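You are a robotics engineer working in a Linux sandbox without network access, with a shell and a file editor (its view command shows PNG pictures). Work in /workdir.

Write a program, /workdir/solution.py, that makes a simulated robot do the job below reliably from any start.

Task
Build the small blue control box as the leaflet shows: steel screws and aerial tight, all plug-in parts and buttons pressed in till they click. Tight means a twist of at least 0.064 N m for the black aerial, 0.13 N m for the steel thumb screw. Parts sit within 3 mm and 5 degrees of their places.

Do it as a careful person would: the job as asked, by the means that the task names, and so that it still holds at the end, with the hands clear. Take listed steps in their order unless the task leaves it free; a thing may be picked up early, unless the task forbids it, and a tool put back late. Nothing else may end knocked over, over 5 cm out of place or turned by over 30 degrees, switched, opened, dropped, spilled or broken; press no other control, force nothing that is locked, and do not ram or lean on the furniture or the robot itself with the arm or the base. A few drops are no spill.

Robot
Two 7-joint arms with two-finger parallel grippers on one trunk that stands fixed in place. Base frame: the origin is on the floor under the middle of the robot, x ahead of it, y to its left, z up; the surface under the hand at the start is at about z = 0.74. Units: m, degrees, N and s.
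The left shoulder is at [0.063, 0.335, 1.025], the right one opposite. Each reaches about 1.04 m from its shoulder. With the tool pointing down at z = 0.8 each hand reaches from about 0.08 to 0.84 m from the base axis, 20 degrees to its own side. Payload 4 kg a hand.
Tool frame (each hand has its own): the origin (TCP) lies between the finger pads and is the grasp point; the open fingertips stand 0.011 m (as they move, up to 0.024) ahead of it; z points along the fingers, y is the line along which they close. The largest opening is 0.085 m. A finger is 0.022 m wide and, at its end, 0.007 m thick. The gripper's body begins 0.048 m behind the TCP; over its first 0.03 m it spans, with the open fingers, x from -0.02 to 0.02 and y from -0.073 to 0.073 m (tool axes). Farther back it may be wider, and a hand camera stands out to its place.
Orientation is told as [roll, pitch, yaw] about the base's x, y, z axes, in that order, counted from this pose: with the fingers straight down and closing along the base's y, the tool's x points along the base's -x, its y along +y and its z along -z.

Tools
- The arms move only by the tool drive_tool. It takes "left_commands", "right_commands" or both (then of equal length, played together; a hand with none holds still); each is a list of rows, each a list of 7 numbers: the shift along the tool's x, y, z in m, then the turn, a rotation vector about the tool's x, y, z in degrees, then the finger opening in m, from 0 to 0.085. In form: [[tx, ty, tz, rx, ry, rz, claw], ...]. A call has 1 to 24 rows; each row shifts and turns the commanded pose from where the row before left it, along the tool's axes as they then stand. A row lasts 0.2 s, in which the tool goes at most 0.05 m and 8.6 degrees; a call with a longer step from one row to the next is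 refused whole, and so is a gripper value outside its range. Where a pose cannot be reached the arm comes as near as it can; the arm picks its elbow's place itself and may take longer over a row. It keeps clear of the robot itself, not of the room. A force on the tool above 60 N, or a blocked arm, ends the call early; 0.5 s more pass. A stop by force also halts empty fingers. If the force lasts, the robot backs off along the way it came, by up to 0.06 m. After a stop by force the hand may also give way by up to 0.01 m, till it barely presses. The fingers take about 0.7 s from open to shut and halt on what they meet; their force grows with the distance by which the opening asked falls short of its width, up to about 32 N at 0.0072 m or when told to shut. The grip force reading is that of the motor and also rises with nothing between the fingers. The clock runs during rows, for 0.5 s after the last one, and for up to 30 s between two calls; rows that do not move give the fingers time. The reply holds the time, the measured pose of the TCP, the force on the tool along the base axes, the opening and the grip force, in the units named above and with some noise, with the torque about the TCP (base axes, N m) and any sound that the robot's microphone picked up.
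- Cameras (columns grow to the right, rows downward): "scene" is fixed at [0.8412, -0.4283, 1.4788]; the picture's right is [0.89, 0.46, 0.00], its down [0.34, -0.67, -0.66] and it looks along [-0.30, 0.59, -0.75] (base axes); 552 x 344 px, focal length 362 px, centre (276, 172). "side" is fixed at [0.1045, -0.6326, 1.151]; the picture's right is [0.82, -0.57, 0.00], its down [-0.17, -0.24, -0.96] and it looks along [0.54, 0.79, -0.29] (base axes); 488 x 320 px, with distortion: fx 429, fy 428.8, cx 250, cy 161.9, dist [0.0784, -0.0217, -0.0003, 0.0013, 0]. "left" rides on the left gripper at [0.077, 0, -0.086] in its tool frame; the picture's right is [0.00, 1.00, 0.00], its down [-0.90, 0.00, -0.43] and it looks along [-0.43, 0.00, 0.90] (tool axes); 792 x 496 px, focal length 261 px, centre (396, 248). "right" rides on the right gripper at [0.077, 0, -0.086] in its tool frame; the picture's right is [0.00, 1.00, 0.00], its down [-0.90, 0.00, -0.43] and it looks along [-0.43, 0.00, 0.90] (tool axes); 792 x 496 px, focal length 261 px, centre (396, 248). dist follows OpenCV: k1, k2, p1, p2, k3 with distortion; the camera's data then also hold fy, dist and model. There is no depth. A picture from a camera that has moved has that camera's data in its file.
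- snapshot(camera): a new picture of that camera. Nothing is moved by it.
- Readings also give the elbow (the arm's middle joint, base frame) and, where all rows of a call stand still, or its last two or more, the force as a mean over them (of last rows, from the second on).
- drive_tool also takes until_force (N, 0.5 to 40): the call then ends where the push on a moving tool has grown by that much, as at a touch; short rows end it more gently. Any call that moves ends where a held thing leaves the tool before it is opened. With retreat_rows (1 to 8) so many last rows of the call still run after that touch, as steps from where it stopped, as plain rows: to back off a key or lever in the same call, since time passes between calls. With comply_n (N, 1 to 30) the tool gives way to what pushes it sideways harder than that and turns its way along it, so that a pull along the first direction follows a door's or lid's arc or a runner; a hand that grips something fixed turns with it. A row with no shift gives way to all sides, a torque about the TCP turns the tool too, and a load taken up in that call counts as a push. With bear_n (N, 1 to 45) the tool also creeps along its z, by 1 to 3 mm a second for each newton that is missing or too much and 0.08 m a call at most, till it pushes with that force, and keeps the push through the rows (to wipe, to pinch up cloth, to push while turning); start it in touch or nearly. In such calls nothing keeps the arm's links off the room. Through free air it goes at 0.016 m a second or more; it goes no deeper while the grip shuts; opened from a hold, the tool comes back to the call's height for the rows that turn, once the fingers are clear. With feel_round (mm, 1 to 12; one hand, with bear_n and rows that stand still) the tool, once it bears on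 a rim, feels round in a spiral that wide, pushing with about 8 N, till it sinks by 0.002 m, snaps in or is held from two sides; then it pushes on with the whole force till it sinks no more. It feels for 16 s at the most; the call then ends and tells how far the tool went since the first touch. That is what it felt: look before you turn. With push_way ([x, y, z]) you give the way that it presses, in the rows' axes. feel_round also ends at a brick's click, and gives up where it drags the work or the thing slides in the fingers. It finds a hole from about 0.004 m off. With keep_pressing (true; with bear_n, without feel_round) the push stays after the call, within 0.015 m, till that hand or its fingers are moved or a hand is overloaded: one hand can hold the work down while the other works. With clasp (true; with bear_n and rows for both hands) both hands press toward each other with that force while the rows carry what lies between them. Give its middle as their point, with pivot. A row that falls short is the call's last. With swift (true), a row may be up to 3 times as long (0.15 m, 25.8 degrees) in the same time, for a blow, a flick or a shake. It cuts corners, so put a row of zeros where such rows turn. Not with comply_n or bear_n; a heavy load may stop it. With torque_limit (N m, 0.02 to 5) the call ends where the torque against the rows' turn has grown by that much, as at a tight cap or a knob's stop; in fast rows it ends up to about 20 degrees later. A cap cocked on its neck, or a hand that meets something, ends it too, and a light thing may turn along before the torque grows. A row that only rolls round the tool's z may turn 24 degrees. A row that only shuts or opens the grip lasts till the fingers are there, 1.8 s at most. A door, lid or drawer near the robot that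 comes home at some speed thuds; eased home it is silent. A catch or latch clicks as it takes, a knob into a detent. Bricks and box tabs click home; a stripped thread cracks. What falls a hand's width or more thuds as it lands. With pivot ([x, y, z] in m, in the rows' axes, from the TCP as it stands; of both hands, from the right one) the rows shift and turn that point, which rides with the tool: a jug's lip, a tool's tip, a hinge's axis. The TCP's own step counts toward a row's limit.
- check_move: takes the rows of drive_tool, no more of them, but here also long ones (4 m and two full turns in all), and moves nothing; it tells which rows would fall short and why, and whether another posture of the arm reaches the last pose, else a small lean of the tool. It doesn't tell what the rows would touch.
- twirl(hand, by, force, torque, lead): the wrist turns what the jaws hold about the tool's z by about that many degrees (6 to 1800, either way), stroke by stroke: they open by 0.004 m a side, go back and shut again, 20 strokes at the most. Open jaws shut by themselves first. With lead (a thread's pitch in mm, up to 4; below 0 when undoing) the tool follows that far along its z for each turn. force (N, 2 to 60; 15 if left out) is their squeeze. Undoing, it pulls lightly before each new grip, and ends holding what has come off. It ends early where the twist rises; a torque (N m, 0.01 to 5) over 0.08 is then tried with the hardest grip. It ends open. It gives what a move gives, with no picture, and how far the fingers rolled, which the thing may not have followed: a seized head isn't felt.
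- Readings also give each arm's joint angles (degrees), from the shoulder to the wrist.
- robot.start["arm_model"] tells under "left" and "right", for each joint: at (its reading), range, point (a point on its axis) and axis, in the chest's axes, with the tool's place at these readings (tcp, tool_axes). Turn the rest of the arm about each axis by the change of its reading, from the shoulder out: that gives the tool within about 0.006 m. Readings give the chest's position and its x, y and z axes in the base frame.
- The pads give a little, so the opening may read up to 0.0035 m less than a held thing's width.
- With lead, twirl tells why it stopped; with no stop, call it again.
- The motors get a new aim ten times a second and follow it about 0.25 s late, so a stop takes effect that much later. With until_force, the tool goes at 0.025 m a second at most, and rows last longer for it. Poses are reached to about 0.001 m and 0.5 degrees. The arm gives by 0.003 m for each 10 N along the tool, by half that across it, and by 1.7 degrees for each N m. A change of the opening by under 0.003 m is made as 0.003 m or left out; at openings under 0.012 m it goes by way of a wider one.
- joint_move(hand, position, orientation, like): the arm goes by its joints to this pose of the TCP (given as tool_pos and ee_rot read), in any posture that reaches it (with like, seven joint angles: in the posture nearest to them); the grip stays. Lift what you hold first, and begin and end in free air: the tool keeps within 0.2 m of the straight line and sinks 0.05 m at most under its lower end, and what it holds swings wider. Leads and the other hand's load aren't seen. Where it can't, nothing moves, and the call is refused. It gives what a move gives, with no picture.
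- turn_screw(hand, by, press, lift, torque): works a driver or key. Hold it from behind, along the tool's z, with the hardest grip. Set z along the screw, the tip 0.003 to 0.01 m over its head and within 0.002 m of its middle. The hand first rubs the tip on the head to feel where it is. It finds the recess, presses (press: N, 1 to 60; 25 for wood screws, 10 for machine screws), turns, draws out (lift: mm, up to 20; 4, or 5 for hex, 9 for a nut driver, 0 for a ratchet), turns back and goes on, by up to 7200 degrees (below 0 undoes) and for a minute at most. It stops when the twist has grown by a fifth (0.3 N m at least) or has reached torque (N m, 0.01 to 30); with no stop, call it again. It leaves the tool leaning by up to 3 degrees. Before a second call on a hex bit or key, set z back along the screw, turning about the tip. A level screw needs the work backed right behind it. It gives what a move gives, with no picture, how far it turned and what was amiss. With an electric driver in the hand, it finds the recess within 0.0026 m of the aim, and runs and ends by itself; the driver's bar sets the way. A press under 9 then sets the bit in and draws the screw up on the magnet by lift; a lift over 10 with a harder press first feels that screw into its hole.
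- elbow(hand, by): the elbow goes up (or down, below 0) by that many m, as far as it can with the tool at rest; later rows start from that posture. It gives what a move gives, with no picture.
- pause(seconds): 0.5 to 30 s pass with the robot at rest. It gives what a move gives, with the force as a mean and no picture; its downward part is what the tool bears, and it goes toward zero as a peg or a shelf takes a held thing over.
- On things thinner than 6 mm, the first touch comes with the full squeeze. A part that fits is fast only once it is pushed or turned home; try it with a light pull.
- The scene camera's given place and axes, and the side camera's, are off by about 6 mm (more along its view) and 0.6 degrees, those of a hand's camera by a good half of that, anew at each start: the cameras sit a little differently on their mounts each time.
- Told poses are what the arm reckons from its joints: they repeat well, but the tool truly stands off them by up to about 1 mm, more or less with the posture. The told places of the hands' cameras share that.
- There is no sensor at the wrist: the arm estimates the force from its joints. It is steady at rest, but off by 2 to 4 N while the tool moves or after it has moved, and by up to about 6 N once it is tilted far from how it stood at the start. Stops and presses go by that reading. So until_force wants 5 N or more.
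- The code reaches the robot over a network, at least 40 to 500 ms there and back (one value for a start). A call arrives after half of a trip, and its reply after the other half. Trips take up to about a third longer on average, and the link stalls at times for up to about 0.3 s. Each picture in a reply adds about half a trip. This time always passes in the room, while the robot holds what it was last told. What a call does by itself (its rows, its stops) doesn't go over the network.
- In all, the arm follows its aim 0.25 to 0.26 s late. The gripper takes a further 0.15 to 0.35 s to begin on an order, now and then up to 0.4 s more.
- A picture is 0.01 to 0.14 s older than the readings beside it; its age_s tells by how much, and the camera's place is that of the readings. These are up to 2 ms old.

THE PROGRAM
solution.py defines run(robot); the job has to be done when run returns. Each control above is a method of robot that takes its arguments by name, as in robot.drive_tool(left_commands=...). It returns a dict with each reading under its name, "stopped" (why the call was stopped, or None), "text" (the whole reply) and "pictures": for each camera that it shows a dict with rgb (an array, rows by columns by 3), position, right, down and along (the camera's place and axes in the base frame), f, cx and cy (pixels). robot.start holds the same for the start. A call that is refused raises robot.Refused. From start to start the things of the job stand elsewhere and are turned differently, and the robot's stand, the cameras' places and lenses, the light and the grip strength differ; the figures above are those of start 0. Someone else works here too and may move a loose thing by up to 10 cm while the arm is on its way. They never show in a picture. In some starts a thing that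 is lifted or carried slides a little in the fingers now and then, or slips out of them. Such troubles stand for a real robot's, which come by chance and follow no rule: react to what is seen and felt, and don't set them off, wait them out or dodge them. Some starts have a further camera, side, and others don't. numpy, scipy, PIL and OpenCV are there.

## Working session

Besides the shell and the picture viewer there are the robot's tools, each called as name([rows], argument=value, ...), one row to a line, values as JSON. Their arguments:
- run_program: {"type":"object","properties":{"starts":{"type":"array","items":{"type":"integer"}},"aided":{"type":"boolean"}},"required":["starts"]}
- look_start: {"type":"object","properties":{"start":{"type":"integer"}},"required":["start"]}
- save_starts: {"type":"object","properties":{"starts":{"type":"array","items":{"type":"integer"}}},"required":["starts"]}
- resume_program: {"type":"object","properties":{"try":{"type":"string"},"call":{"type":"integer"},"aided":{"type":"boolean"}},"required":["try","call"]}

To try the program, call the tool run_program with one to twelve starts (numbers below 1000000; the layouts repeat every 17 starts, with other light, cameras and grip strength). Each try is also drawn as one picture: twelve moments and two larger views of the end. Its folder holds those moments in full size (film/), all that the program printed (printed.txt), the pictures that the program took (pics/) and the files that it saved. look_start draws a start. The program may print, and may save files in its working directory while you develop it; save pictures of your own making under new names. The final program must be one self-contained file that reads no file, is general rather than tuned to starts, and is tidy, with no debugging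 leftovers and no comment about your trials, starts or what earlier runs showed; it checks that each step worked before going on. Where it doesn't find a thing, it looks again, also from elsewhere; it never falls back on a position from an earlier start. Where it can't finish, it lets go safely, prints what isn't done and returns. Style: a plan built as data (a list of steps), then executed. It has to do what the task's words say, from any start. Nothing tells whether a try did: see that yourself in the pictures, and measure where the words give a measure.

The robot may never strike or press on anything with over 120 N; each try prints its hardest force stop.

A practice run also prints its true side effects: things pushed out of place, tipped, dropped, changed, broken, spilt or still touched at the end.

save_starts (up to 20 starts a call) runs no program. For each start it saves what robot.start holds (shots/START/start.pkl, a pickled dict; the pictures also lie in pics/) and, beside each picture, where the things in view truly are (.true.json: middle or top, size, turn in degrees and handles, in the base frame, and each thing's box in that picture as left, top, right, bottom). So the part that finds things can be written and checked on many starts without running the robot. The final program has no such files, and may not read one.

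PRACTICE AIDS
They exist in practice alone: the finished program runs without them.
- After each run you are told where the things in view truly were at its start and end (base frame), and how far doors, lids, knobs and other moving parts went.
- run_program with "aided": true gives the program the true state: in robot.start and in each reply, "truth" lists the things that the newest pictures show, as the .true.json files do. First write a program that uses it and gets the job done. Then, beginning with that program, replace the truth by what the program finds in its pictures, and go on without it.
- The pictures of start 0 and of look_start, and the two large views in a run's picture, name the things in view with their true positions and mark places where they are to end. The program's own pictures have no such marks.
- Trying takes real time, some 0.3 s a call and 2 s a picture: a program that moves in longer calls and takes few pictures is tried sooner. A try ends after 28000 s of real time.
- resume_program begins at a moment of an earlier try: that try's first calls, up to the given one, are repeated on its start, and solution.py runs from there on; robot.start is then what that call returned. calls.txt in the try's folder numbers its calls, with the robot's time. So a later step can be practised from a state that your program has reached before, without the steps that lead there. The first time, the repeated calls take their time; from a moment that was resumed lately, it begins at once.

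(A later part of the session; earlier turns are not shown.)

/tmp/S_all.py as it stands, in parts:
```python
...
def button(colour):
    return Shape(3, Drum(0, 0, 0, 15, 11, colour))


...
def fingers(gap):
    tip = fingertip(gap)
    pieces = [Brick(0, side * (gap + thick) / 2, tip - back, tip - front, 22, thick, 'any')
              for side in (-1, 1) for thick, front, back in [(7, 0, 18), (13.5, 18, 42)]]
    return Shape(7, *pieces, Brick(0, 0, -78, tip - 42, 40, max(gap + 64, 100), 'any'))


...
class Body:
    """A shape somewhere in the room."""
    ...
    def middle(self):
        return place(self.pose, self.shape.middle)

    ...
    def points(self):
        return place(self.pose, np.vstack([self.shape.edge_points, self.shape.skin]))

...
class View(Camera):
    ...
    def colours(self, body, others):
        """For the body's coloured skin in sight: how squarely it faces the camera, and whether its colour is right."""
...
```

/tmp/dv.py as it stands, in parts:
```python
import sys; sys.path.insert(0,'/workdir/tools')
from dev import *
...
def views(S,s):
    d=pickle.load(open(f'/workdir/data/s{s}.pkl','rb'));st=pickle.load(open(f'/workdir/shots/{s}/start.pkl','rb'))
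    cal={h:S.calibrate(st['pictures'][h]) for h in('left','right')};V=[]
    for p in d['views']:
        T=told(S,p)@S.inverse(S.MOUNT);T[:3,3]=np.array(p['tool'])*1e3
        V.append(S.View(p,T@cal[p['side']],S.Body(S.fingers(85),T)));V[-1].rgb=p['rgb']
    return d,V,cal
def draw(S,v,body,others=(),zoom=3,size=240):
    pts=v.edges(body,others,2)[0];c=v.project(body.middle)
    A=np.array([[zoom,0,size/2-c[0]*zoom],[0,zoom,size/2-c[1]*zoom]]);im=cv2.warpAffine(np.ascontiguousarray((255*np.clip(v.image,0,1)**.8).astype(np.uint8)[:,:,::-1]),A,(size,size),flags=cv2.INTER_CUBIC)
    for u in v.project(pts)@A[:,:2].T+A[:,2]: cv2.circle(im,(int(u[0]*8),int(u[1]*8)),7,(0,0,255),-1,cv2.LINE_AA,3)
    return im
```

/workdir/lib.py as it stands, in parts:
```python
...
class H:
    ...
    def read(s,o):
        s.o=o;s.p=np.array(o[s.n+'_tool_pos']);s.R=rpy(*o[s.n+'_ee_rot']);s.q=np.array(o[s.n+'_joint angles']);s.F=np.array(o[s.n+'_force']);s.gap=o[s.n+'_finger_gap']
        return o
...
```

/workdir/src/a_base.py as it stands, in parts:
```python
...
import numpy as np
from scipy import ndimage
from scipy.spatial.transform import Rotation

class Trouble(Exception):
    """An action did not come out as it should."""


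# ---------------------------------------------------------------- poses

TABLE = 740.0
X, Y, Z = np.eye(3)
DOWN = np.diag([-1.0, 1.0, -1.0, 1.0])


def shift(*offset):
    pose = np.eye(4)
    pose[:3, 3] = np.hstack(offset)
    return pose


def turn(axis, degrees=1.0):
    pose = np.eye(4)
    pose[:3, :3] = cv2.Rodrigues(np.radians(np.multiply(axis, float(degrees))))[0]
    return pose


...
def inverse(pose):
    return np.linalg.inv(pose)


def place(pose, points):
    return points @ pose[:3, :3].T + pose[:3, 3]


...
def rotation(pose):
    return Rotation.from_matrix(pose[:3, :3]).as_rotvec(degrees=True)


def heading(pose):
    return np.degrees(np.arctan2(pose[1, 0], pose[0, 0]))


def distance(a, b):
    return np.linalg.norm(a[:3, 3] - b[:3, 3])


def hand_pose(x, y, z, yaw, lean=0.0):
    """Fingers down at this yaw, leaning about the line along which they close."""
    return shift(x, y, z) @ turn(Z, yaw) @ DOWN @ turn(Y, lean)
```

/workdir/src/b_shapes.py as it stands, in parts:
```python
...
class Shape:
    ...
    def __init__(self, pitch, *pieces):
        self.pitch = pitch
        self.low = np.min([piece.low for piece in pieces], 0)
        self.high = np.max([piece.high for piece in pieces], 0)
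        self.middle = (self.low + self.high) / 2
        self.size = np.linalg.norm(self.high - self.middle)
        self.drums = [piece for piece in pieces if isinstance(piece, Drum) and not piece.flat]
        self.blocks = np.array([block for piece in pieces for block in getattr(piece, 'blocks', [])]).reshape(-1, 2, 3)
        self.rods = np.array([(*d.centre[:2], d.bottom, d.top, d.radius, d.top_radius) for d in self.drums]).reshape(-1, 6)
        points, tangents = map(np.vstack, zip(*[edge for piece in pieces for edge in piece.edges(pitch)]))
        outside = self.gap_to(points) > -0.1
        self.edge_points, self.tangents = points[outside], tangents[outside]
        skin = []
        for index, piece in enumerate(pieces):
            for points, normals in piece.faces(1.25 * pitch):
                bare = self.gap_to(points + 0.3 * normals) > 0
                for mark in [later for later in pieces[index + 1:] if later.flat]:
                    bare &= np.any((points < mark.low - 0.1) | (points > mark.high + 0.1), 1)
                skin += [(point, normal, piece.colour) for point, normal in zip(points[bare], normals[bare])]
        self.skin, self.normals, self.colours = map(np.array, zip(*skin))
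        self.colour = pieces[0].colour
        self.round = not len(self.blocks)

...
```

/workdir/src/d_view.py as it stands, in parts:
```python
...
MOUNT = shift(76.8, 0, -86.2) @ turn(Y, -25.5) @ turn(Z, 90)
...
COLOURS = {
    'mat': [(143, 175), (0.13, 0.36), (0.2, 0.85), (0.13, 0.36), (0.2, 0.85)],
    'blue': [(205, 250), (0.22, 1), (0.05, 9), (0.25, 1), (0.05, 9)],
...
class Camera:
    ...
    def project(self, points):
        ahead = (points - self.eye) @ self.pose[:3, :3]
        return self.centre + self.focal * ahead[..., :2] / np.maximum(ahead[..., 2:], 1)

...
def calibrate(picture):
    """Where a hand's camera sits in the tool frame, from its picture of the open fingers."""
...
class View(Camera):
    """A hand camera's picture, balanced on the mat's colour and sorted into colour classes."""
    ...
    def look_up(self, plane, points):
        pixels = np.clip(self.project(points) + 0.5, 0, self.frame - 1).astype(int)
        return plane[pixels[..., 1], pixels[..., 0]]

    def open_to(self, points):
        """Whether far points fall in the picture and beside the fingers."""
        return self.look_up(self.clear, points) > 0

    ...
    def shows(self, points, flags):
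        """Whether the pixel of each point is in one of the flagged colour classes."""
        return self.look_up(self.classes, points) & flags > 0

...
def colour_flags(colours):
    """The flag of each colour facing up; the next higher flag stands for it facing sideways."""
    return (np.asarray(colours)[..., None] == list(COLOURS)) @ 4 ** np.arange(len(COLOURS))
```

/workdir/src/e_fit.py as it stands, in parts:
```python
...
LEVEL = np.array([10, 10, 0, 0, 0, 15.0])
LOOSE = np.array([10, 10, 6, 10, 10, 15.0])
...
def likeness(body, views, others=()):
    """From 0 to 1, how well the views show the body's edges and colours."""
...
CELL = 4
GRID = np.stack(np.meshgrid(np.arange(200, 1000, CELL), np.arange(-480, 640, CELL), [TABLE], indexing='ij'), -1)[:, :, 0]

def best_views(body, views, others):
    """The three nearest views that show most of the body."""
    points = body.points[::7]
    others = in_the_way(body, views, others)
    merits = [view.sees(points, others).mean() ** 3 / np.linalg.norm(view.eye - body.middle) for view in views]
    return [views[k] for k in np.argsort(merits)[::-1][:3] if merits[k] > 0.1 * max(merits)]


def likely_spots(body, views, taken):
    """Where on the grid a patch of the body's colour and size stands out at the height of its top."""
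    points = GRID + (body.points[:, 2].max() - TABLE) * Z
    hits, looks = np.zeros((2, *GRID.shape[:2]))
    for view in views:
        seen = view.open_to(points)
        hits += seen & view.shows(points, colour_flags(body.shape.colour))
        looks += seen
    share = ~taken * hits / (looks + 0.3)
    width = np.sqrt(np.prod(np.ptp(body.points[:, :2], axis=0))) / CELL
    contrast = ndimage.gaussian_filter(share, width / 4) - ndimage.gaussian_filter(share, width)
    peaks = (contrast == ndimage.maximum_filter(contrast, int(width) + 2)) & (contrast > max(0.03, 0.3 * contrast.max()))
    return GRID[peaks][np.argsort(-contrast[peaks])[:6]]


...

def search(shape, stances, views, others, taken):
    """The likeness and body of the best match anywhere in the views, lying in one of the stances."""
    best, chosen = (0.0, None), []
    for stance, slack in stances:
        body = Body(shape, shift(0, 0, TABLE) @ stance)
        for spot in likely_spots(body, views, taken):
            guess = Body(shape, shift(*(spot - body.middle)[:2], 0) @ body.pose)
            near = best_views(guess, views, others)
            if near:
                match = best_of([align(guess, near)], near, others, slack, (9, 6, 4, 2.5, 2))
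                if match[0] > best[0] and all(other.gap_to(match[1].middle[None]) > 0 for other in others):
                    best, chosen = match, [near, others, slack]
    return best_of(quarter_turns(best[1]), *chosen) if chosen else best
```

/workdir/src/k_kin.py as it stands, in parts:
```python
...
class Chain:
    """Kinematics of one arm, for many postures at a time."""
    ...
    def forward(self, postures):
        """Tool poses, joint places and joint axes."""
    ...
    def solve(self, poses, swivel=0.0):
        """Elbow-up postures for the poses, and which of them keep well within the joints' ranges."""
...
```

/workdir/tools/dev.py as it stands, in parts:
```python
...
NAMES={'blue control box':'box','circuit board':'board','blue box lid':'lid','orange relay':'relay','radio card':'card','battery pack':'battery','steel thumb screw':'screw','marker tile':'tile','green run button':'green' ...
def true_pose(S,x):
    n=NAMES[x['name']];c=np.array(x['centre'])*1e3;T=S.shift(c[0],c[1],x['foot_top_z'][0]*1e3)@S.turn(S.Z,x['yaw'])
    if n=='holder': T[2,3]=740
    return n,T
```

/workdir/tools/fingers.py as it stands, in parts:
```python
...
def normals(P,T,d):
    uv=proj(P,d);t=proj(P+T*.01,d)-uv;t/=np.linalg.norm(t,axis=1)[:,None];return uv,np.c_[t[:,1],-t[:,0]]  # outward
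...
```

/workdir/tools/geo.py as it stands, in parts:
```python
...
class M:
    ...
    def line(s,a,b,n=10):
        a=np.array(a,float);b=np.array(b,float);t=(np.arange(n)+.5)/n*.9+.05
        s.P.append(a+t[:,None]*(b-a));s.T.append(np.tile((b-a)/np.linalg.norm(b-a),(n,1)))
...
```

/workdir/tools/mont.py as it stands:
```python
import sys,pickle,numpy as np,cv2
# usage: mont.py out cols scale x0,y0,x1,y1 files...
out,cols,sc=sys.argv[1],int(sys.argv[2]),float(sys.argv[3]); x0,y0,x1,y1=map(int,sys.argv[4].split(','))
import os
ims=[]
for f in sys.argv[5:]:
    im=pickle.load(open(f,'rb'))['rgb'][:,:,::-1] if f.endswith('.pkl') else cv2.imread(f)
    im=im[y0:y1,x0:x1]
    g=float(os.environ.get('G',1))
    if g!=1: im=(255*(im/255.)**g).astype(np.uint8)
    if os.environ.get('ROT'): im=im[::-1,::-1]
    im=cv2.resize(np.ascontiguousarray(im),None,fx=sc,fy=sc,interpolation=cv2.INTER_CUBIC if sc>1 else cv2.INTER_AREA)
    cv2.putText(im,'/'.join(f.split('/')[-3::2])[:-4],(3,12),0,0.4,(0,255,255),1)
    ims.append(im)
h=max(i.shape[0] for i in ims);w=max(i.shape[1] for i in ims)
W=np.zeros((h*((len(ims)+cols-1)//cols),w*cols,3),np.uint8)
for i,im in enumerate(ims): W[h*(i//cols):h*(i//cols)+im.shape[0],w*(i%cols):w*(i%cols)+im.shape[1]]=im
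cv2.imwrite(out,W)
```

```bash
cd /workdir && python3 - <<'E'
s=open('src/a_base.py').read()
s=s.replace("from scipy import ndimage\n","from scipy import ndimage\n")
open('src/a_base.py','w').write(s)
s=open('src/d_view.py').read()
s=s.replace("'mat': [(143, 175), (0.13, 0.36), (0.2, 0.85), (0.13, 0.36), (0.2, 0.85)],","'mat': [(110, 180), (0.1, 0.4), (0.15, 0.9), (0.1, 0.4), (0.15, 0.9)],")
open('src/d_view.py','w').write(s)
s=open('src/e_fit.py').read()
s=s.replace("[:6]]","[:10]]")
s=s.replace('''def search(shape, stances, views, others, taken):
    """The likeness and body of the best match anywhere in the views, lying in one of the stances."""
    best, chosen = (0.0, None), []
    for stance, slack in stances:
        body = Body(shape, shift(0, 0, TABLE) @ stance)
        for spot in likely_spots(body, views, taken):''','''def search(shape, stances, views, others):
    """The likeness and body of the best match; a stance is a pose, its slack and the cells where it may be."""
    best, chosen = (0.0, None), []
    for pose, slack, cells in stances:
        body = Body(shape, pose)
        for spot in likely_spots(body, views, cells):''')
s=s.replace("def likely_spots(body, views, taken):\n    \"\"\"Where on the grid a patch","def likely_spots(body, views, cells):\n    \"\"\"Where in these cells a patch").replace("share = ~taken * hits","share = cells * hits")
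s=s.replace('''def best_views(''','''def on_grid(plane, points):
    cells = np.clip(np.round((points[..., :2] - GRID[0, 0, :2]) / CELL), 0, np.array(plane.shape) - 1).astype(int)
    return plane[cells[..., 0], cells[..., 1]]


def footprint(bodies):
    """The cells of the grid that the bodies cover."""
    cells = np.zeros(GRID.shape[:2], np.uint8)
    for body in bodies:
        outline = np.round((body.points - GRID[0, 0]) / CELL)[:, 1::-1].astype(np.int32)
        cv2.fillConvexPoly(cells, cv2.convexHull(outline), 1)
    return cells > 0


def best_views(''')
open('src/e_fit.py','w').write(s)
E
cat > src/f_room.py <<'E'


class Room:
    """What stays where it is: the wall on the left, the leaflets that lean back, other kit on the table."""

    WALL_BEHIND_MAT = 45
    LEAFLET_SLOPE = np.tan(np.radians(30))
    FLOOR = colour_flags(['mat', 'yellow']).sum()

    def __init__(self, views, bodies):
        self.mat = np.any([view.open_to(GRID) & view.shows(GRID, self.FLOOR) for view in views], 0)
        table = ndimage.binary_closing(np.pad(self.mat | footprint(bodies), 4), iterations=2)[4:-4, 4:-4]
        self.beyond = ndimage.grey_opening(~table, size=21)
        edge = np.median([row[inside, 1].max() for row, inside in zip(GRID, ~self.beyond) if inside.any()])
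        self.wall = edge + self.WALL_BEHIND_MAT
        leaflets = self.beyond & (GRID[..., 0] > 700) & (GRID[..., 1] < edge - 10)
        self.to_leaflet = CELL * ndimage.distance_transform_edt(~leaflets)
        self.clutter = np.zeros((0, 3))

    def note_clutter(self, views, bodies):
        """Keep the points over the table where every view shows something other than the mat or the bodies."""
        voxels = GRID + np.arange(0, 80, 6)[:, None, None, None] * Z
        seen, empty = np.zeros((2, *voxels.shape[:3]), bool)
        for view in views:
            known = (view.classes & self.FLOOR > 0).astype(np.uint8)
            for body in bodies:
                cv2.fillConvexPoly(known, cv2.convexHull(view.project(body.points).astype(np.int32)), 1)
            known = cv2.dilate(known, np.ones((5, 5), np.uint8))
            ground = view.eye + (voxels - view.eye) * (view.eye[2] - TABLE) / (view.eye[2] - voxels[..., 2:])
            in_sight = view.open_to(voxels)
            seen |= in_sight
            empty |= in_sight & ((view.look_up(known, voxels) > 0) | on_grid(self.beyond, ground))
        self.clutter = voxels[ndimage.binary_opening(seen & ~empty, np.ones((1, 2, 2)))]

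    def gap_to(self, points):
        feet = points - (points[:, 2:] - TABLE) * self.LEAFLET_SLOPE * X
        return np.minimum(self.wall - points[:, 1], 0.85 * on_grid(self.to_leaflet, feet) - 6)
E
cat > src/g_parts.py <<'E'


# ---------------------------------------------------------------- the kit

ANY_YAW = tuple(range(0, 360, 15))
ALONG, ACROSS = (0, 180), (90, 270)


@dataclass
class Grip:
    """The fingers close over this width round the centre, at one of the yaws, their tips past it by the depth."""
    centre: tuple
    depth: float
    width: float
    yaws: tuple = ANY_YAW


@dataclass
class Seat:
    """A part's place on its host. Above it, the part stops at `rim` if it misses and at `meets` if it enters."""
    host: str
    at: tuple
    rim: float
    meets: float = 0.0
    yaws: tuple = ANY_YAW


@dataclass(eq=False)
class Thing(Body):
    name: str = ''
    grips: tuple = ()
    seat: Seat = None
    perch: tuple = ()
    fitted: bool = False


def new_kit():
    """All things by name, the large ones first. A perch is a thing to stand on, and the height on it."""
    walls = [Grip((0, y, 36), 10, 3, ALONG) for y in (-53.5, 53.5)] + [Grip((x, 0, 36), 10, 3, ACROSS) for x in (-78.5, 78.5)]
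    kit = {
        'box': Thing(BOX, grips=walls),
        'lid': Thing(LID, grips=[Grip((-4, 18, 18), 6, 38)], seat=Seat('box', (0, 0, 38), 6, yaws=(0,))),
        'holder': Thing(HOLDER),
        'board': Thing(BOARD, grips=[Grip((-3, -2, 16), 3.5, 20, ALONG), Grip((-3, -2, 16), 3.5, 16, ACROSS)],
                       seat=Seat('box', (16, -4, 12), 7, yaws=(0,)), perch=('rest', 12)),
        'rest': Thing(REST),
        'battery': Thing(BATTERY, grips=[Grip((0, 0, 20), 8, 50, ALONG), Grip((0, 0, 21), 5, 22, ACROSS)],
                         seat=Seat('box', (-52, 6, 6), 7, 6, ALONG)),
        'relay': Thing(RELAY, grips=[Grip((0, 0, 20), 7, 22, ALONG), Grip((0, 0, 20), 7, 16, ACROSS)],
                       seat=Seat('board', (25, -8, 5), 6, 2.5, ALONG)),
        'mushroom': Thing(MUSHROOM, grips=[Grip((0, 0, 20), 6, 38)], seat=Seat('lid', (-4, 18, 24), 7, 1)),
        'card': Thing(CARD, grips=[Grip((0, 0, 21), 7, 6, ALONG), Grip((0, 0, 21), 7, 32, ACROSS)],
                      seat=Seat('board', (-3, 25, 4), 7, 5, ALONG), perch=('holder', 6)),
        'aerial': Thing(AERIAL, grips=[Grip((0, 0, 14), 6, 15)], seat=Seat('lid', (-60, 36, 13), 7, 3),
                        perch=('holder', 14)),
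        'tile': Thing(TILE, grips=[Grip((0, 0, 11), 4, 26, ALONG + ACROSS)], seat=Seat('lid', (37, 16, 10), 5, 2, (0,))),
    }
    for colour, (x, y) in STEMS.items():
        kit[colour + ' button'] = Thing(button(colour), grips=[Grip((0, 0, 9), 5, 22)], seat=Seat('lid', (x, y, 14), 7, 1))
    for name, (x, y) in zip(('first screw', 'second screw'), CORNERS):
        kit[name] = Thing(SCREW, grips=[Grip((0, 0, 20), 4, 18)], seat=Seat('lid', (x, y, 0), 10, 4))
    return {name: replace(thing, name=name) for name, thing in kit.items()}


E
cat > src/l_arm.py <<'E'


class Arm:
    """One arm with its hand and camera. It keeps track of the pose it was sent to and of what it holds."""

    def __init__(self, robot, side):
        self.robot, self.side, self.reply = robot, side, robot.start
        self.chain = Chain(robot.start, side)
        self.mount = calibrate(robot.start['pictures'][side])
        self.goal, self.opening = self.pose, OPEN
        self.held, self.load, self.width = None, None, 0.0

    def reading(self, name):
        return np.array(self.reply[f'{self.side}_{name}'])

    @property
    def pose(self):
        pose = shift(1000 * self.reading('tool_pos'))
        pose[:3, :3] = Rotation.from_euler('xyz', self.reading('ee_rot'), degrees=True).as_matrix()
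        return pose @ DOWN

    @property
    def gap(self):
        return 1000 * self.reading('finger_gap')

    def call(self, control, **arguments):
        try:
            self.reply = getattr(self.robot, control)(**arguments)
        except self.robot.Refused as refusal:
            raise Trouble(f'the {self.side} arm refused a move: {refusal}') from None
        if self.reply['stopped'] or 'out of reach' in self.reply['text']:
            self.goal = self.pose
        if self.held and self.gap < self.width - min(4, self.width / 2):
            thing, self.held = self.held, None
            thing.pose = self.pose @ self.load
            raise Lost(f'the {thing.name} slipped out of the fingers', thing)
        return self.reply['text']

    def rows(self, rows, **options):
        commands = [[*map(float, row), self.opening / 1000] for row in rows]
        return self.call('drive_tool', **{self.side + '_commands': commands}, **options)

    def drive(self, goal, pace=30.0, rest=0, **options):
        """Go straight to the goal, so many millimetres a row, and stand for some rows. Tells whether it got there."""
        change = inverse(self.goal) @ goal
        spin = rotation(change)
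        count = int(np.clip(np.ceil(max(distance(self.goal, goal) / pace, np.linalg.norm(spin) / 6)), 1, 24 - rest))
        rows = [np.r_[change[:3, 3] @ turn(spin, k / count)[:3, :3] / 1000, spin] / count for k in range(count)]
        self.goal = goal
        self.rows(rows + [np.zeros(6)] * rest, **options)
        return self.goal is goal

    def rise(self, height):
        self.drive(shift(0, 0, height) @ self.goal, pace=15)

    def swing(self, goal, posture):
        """Go to the goal by the joints."""
        orientation = Rotation.from_matrix((goal @ DOWN)[:3, :3]).as_euler('xyz', degrees=True)
        before, self.goal = self.goal, goal
        try:
            self.call('joint_move', hand=self.side, position=(goal[:3, 3] / 1000).tolist(),
                      orientation=orientation.tolist(), like=posture.tolist())
        finally:
            if distance(self.pose, goal) > 10:
                self.goal = self.pose
        if self.goal is not goal:
            raise Trouble(f'the {self.side} arm was stopped on its way')

    def set_opening(self, opening):
        self.opening = min(opening, OPEN)
        self.rows([np.zeros(6)])

    def press(self, force, **options):
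        """Bear down with this force. Tells whether something clicked."""
        text = self.rows([np.zeros(6)] * 5, bear_n=force, push_way=(-Z @ self.goal[:3, :3]).tolist(), **options)
        self.goal = self.pose
        return clicked(text)

    def twirl(self, degrees, torque):
        """Turn what is between the fingers clockwise. Tells whether the twist rose to the torque."""
        self.held = None
        text = self.call('twirl', hand=self.side, by=degrees, force=15, torque=torque, lead=0.8)
        self.goal, self.opening = self.pose, float(self.gap)
        return 'rose to the torque' in text

    def look(self):
        self.call('pause', seconds=0.5)
        picture = self.robot.snapshot(camera=self.side)['pictures'][self.side]
        tool = shift(self.pose[:3, 3])
        axes = Rotation.from_matrix(np.transpose([picture['right'], picture['down'], picture['along']]))
        tool[:3, :3] = axes.as_matrix() @ MOUNT[:3, :3].T
        gap = self.width if self.held else self.gap
        return View(picture, tool @ self.mount, Body(fingers(round(float(gap))), tool))


def clicked(text):
    return any(line.startswith('heard') and ('snap' in line or 'click' in line) for line in text.splitlines())
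E
python3 - <<'E'
s=open('/workdir/src/a_base.py').read()
s=s.replace('''    """An action did not come out as it should."""
''','''    """An action did not come out as it should."""


class Lost(Trouble):
    """A thing is no longer where it was taken to be."""

    def __init__(self, message, thing):
        super().__init__(message)
        self.thing = thing
''')
open('/workdir/src/a_base.py','w').write(s)
s=open('/workdir/src/l_arm.py').read()
s=s.replace("before, self.goal = self.goal, goal","self.goal = goal")
open('/workdir/src/l_arm.py','w').write(s)
E
cat > src/m_bench.py <<'E'


# ---------------------------------------------------------------- knowing the bench and moving over it

PARKS = {'left': hand_pose(250, 290, 1000, 180), 'right': hand_pose(280, -380, 1000, 180)}
STATIONS = {side: [hand_pose(x, y, 920, 180, lean) for x, lean in [(400, 0), (510, 0), (610, 0), (690, 20)]]
            for side, y in [('left', 220), ('right', -100)]}
HUB = np.array([450.0, 60.0])
FOUND = 0.45
ROOMY = 10.0


class Bench:
    """Where everything is, how to find it again, and how to move among it."""

    def __init__(self, robot):
        self.arms = [Arm(robot, side) for side in ('left', 'right')]
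        self.kit = new_kit()
        self.room = None

    def standing(self, *but):
        """The things whose place is known and that no hand holds."""
        left_out = [*but, *[arm.held for arm in self.arms]]
        return [thing for thing in self.kit.values() if thing.pose is not None and thing not in left_out]

    def cloud(self, *but):
        return np.vstack([self.room.clutter] + [thing.points for thing in self.standing(*but)])

    def clearance(self, tool, gap, cloud, load=None):
        """How far the hand at this pose, and a load in it, keep from the room and the cloud; ROOMY at most."""
        least = ROOMY
        for body in [Body(fingers(round(gap)), tool), Body(WRIST, tool)] + ([load] if load else []):
            hull = place(body.pose, body.shape.edge_points)
            if body is not load and hull[:, 2].min() < TABLE + 1.5:
                return -1.0
            near = cloud[np.all((cloud > hull.min(0) - ROOMY) & (cloud < hull.max(0) + ROOMY), 1)]
            least = min(least, self.room.gap_to(hull).min(), body.gap_to(near).min(initial=ROOMY))
        return least

    def path_is_clear(self, arm, postures):
        legs = [np.linspace(a, b, 2 + int(np.abs(b - a).max() / 2)) for a, b in zip(postures, postures[1:])]
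        tools, joints, _ = arm.chain.forward(np.vstack(legs))
        cloud = self.cloud()

        def clearance(tool):
            load = arm.held and Body(arm.held.shape, tool @ arm.load)
            return self.clearance(tool, max(arm.gap, arm.width * bool(arm.held)), cloud, load)

        margin = min(clearance(tools[0]), clearance(tools[-1])) - 2
        return joints[:, 3:6, 1].max() < max(self.room.wall - 45, joints[0, 3, 1] + 1) and all(
            clearance(tool) >= margin for tool in tools)

    def travel(self, arm, goal):
        """Bring the hand to the goal along the lowest clear way, with the other arm out of it."""
        for other in self.arms:
            if other is not arm and goal is not PARKS[arm.side] and other.goal is not PARKS[other.side]:
                self.travel(other, PARKS[other.side])
        ways = sorted(product((0, 100, 125, 150, 180, 220), (0, 0.15, 0.4, 0.8)), key=lambda way: way[0] + 300 * way[1])
        for height, pull in ways:
            detours = [shift(pull * (HUB - end[:2, 3]), max(0, TABLE + height - end[2, 3])) for end in (arm.goal, goal)]
            poses = [detour @ end for detour, end in zip(detours, (arm.goal, goal)) if detour[:3, 3].any()] + [goal]
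            postures, reached = arm.chain.solve(poses)
            if reached.all() and (not self.room or self.path_is_clear(arm, [arm.reading('joint angles'), *postures])):
                for pose, posture in zip(poses, postures):
                    arm.swing(pose, posture)
                return
        raise Trouble(f'the {arm.side} arm has no clear way')

    def look_from(self, arm, station):
        self.travel(arm, station)
        if arm.opening < OPEN:
            arm.set_opening(OPEN)
        return arm.look()

    def stances(self, thing, toppled=False):
        """The ways in which the thing may be lying, and where."""
        others = self.standing(thing)
        table = ~self.room.beyond if self.room else np.ones(GRID.shape[:2], bool)
        free = table & ~footprint([other for other in others if other.name != 'rest'])
        stances = [(shift(0, 0, TABLE), LEVEL, free)]
        if thing.perch:
            support, height = self.kit[thing.perch[0]], thing.perch[1]
            if support.name == 'rest':
                stances += [(shift(0, 0, TABLE + height), LEVEL, free), (shift(0, 0, TABLE + height / 2), LOOSE, free)]
            else:
                stances.append((shift(0, 0, TABLE + height), LEVEL, footprint([support])))
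        return stances

    def spot(self, thing, views, toppled=False):
        """Search the views for the thing and note its pose. Tells whether it is there."""
        score, body = search(thing.shape, self.stances(thing, toppled), views, self.standing(thing))
        if score >= FOUND:
            thing.pose = body.pose
        return score >= FOUND

    def survey(self):
        """Look the table over and find the room and every thing."""
        views = [self.look_from(arm, station) for arm in self.arms for station in STATIONS[arm.side]]
        self.take_stock(views)

    def take_stock(self, views):
        things = list(self.kit.values())
        for thing in things[:4]:
            self.spot(thing, views)
        self.room = Room(views, self.standing())
        for thing in things[4:]:
            self.spot(thing, views)
        self.room.note_clutter(views, self.standing())
E
cat > /tmp/t.py <<'E'
import sys; sys.path.insert(0,'/workdir/tools')
from dv import *
S=load('a','b','c','d','e','f','g','k','l','m')
class R: pass
for s in map(int,sys.argv[1:]):
    t0=time.time();d,V,cal=views(S,s);r=R();r.start=pickle.load(open(f'shots/{s}/start.pkl','rb'))
    b=S.Bench(r);b.take_stock(V);txt=[]
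    B=[true_pose(S,x)+(x,) for x in d['truth'] if x['name'] in NAMES]
    for n,t in b.kit.items():
        if t.pose is None: txt.append(n+' NONE');continue
        k='screw' if 'screw' in n else n.split()[0]
        e,T,x=min([(np.linalg.norm(t.middle[:2]-np.array(x['centre'][:2])*1e3),T,x) for m,T,x in B if m==k],key=lambda a:a[0])
        per={'box':360,'lid':360,'board':360,'tile':360,'holder':180,'rest':180,'battery':180,'relay':180,'card':180}.get(k)
        dy=0 if not per else (S.heading(t.pose)-x['yaw']+per/2)%per-per/2
        oth=b.standing(t);sc=S.likeness(t,S.best_views(t,V,oth),oth)
        if e>2.5 or abs(dy)>3 or sc<.55: txt.append(f'{n} {sc:.2f} {e:.0f},{dy:.0f}')
    t1=time.time()-t0
    for n in('first screw','black button','white button','tile','green button','aerial'):
        t=S.replace(b.kit[n]);sc,x=S.search(t.shape,b.stances(t),V,b.standing());txt.append(f'x{n[:5]} {sc:.2f}'+(f'{x.middle.round()}' if sc>.36 else ''))
    print(s,' '.join(txt),'wall',b.room.wall,f'{t1:.0f}s',flush=True)
    h=np.zeros(S.GRID.shape[:2]);c=((b.room.clutter-S.GRID[0,0])/[4,4,1]).round().astype(int);np.maximum.at(h,(c[:,0],c[:,1]),c[:,2]+6)
    im=np.dstack([b.room.beyond*90+(b.room.to_leaflet==0)*100,S.footprint(b.standing())*120,(h>0)*60+h*2.4]).astype(np.uint8)[::-1,::-1]
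    cv2.imwrite(f'/tmp/room{s}.png',cv2.resize(im,None,fx=1.6,fy=1.6,interpolation=0));pickle.dump((b.room.__dict__,{n:t.pose for n,t in b.kit.items()}),open(f'data/bench{s}.pkl','wb'))
E
(python3 /tmp/t.py 13 18 19 20 21 > /tmp/o1 2>&1 &  python3 /tmp/t.py 22 23 24 25 > /tmp/o2 2>&1; wait); cat /tmp/o1 /tmp/o2; python3 tools/mont.py view/a.png 3 1 0,0,999,999 /tmp/room??.png
```

```text
13 tile NONE xfirst 0.37[ 794. -368.  752.] xblack 0.34 xwhite 0.35 xtile 0.71[ 510. -114.  748.] xgreen 0.30 xaeria 0.32 wall 441.0 9s
18 board 0.53 1,0 rest NONE tile 0.41 2,0 first screw 0.51 2,0 second screw 0.51 1,0 xfirst 0.29 xblack 0.33 xwhite 0.33 xtile 0.24 xgreen 0.11 xaeria 0.29 wall 441.0 14s
19 aerial 0.79 4,0 tile NONE black button 0.50 1,0 second screw 0.50 909,0 xfirst 0.39[ 729. -273.  752.] xblack 0.43[ 785. -270.  748.] xwhite 0.29 xtile 0.29 xgreen 0.18 xaeria 0.63[758. 287. 790.] wall 541.0 12s
20 tile NONE xfirst 0.32 xblack 0.34 xwhite 0.31 xtile 0.33 xgreen 0.17 xaeria 0.22 wall 441.0 12s
21 aerial 0.57 6,0 tile NONE xfirst 0.37[ 780. -240.  752.] xblack 0.35 xwhite 0.33 xtile 0.21 xgreen 0.27 xaeria 0.15 wall 541.0 12s
22 tile NONE xfirst 0.36 xblack 0.41[ 784. -375.  748.] xwhite 0.30 xtile 0.29 xgreen 0.27 xaeria 0.33 wall 441.0 11s
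23 tile NONE xfirst 0.32 xblack 0.37[ 733. -364.  748.] xwhite 0.33 xtile 0.71[600. 240. 748.] xgreen 0.24 xaeria 0.21 wall 441.0 11s
24 tile NONE xfirst 0.35 xblack 0.43[ 732. -365.  748.] xwhite 0.39[810. 206. 748.] xtile 0.26 xgreen 0.10 xaeria 0.24 wall 441.0 11s
25 tile NONE xfirst 0.38[ 684. -339.  752.] xblack 0.41[ 519. -419.  748.] xwhite 0.37[956. 235. 748.] xtile 0.27 xgreen 0.12 xaeria 0.33 wall 445.0 11s
```

View /workdir/view/a.png

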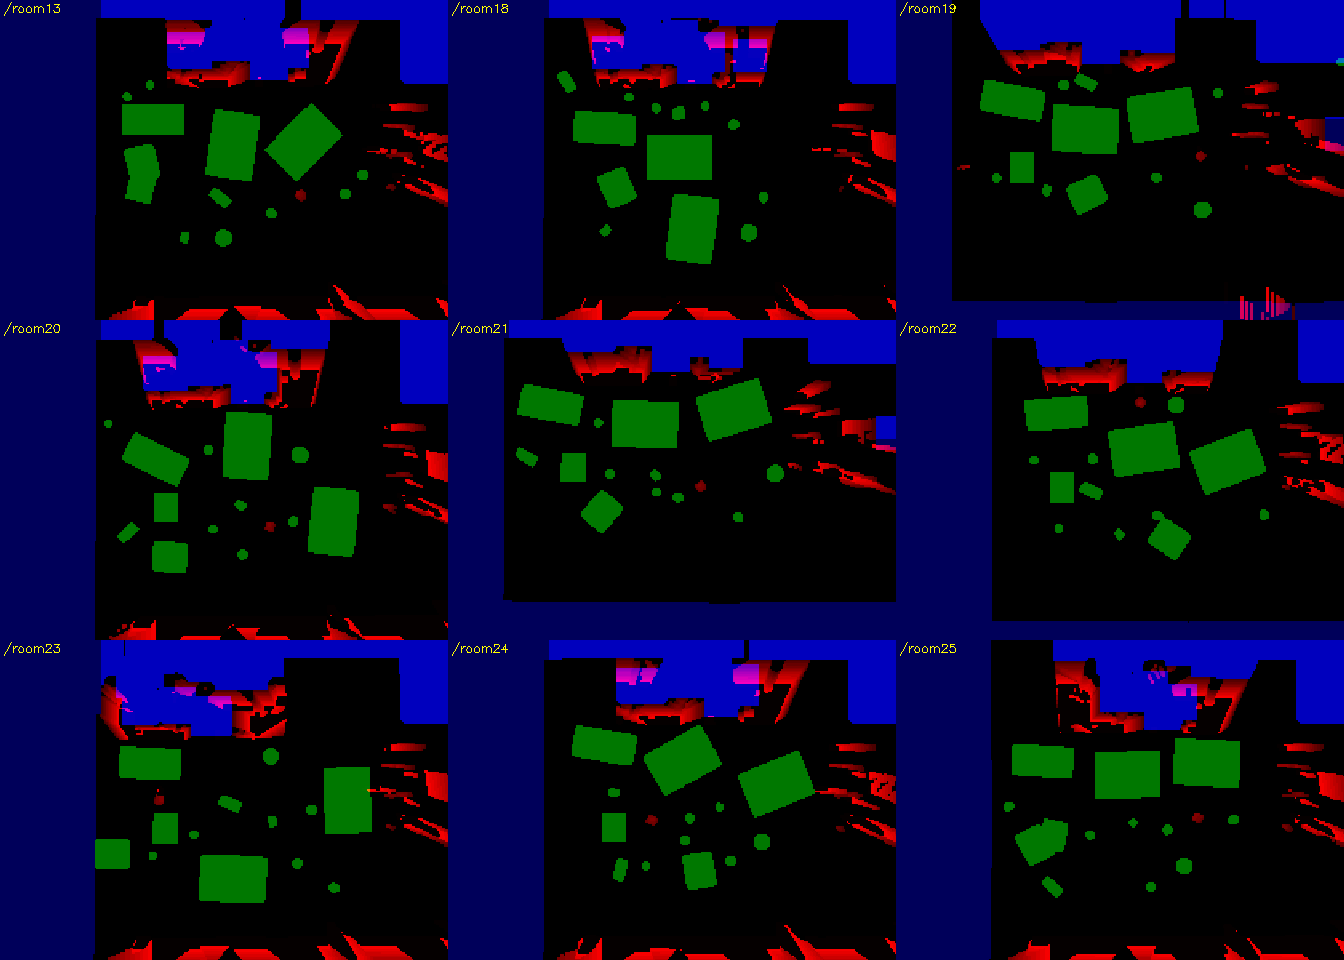

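```bash
cd /workdir && python3 - <<'E'
s=open('src/f_room.py').read()
s=s.replace('''        table = ndimage.binary_closing(np.pad(self.mat | footprint(bodies), 4), iterations=2)[4:-4, 4:-4]
        self.beyond = ndimage.grey_opening(~table, size=21)
''','''        patches, _ = ndimage.label(ndimage.grey_opening(self.mat, size=3))
        table = (patches == np.bincount(patches[patches > 0]).argmax()) | footprint(bodies)
        self.beyond = ndimage.grey_opening(~table, size=21)
''')
s=s.replace("voxels = GRID + np.arange","voxels = GRID + np.arange")
open('src/f_room.py','w').write(s)
s=open('src/b_shapes.py').read()
s=s.replace("        self.colour = pieces[0].colour\n","""        tops = self.colours[(self.normals[:, 2] > 0) & (self.colours != 'any')]
        self.main_colours = [colour for colour in set(tops) if np.mean(tops == colour) > 0.14]
""")
open('src/b_shapes.py','w').write(s)
s=open('src/e_fit.py').read()
s=s.replace("colour_flags(body.shape.colour))","colour_flags(body.shape.main_colours).sum())")
s=s.replace("max(0.03, 0.3 * contrast.max())","max(0.03, 0.2 * contrast.max())")
open('src/e_fit.py','w').write(s)
E
cat >> /tmp/t.py <<'E'
    ims=[]
    for n in('first screw','second screw','black button','aerial','tile'):
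        t=b.kit[n]
        if t.pose is None: continue
        oth=b.standing(t)
        if S.likeness(t,S.best_views(t,V,oth),oth)<.6 or (n=='aerial' and s in(19,21)):
            r=[draw(S,v,t,oth,zoom=3,size=160) for v in S.best_views(t,V,oth)];r+=[r[0]*0]*(3-len(r));cv2.imwrite(f'/tmp/w{s}_{n[:3]}.png',np.hstack(r))
E
rm -f /tmp/w??_*.png; (python3 /tmp/t.py 13 18 19 20 21 > /tmp/o1 2>&1 &  python3 /tmp/t.py 22 23 24 25 > /tmp/o2 2>&1; wait); cat /tmp/o1 /tmp/o2; python3 tools/mont.py /tmp/a.png 3 .7 0,0,999,999 /tmp/room??.png;  python3 tools/mont.py view/a.png 3 1 0,0,999,999 /tmp/w??_*.png; cp /tmp/a.png view/b.png; cp /tmp/t.py tools/stock.py
```

```text
13 xfirst 0.29 xblack 0.34 xwhite 0.32 xtile 0.19 xgreen 0.28 xaeria 0.32 wall 441.0 14s
18 battery NONE tile 0.41 2,0 first screw 0.51 2,0 second screw 0.51 1,0 xfirst 0.34 xblack 0.33 xwhite 0.20 xtile 0.15 xgreen 0.11 xaeria 0.29 wall 441.0 13s
19 aerial 0.79 4,0 black button 0.50 1,0 second screw NONE xfirst 0.38[ 664. -269.  752.] xblack 0.43[ 785. -270.  748.] xwhite 0.33 xtile 0.21 xgreen 0.18 xaeria 0.63[758. 287. 790.] wall 541.0 12s
20 xfirst 0.32 xblack 0.34 xwhite 0.26 xtile 0.17 xgreen 0.17 xaeria 0.22 wall 441.0 14s
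21 aerial 0.57 6,0 xfirst 0.37[ 707. -232.  752.] xblack 0.35 xwhite 0.33 xtile 0.16 xgreen 0.27 xaeria 0.15 wall 541.0 11s
22 xfirst 0.31 xblack 0.41[ 784. -375.  748.] xwhite 0.26 xtile 0.32 xgreen 0.27 xaeria 0.33 wall 441.0 14s
23 xfirst 0.35 xblack 0.37[ 733. -364.  748.] xwhite 0.35 xtile 0.16 xgreen 0.24 xaeria 0.21 wall 441.0 15s
24 xfirst 0.34 xblack 0.43[ 732. -365.  748.] xwhite 0.32 xtile 0.21 xgreen 0.07 xaeria 0.24 wall 441.0 12s
25 xfirst 0.38[ 684. -339.  752.] xblack 0.41[ 519. -419.  748.] xwhite 0.33 xtile 0.21 xgreen 0.11 xaeria 0.33 wall 441.0 14s
```

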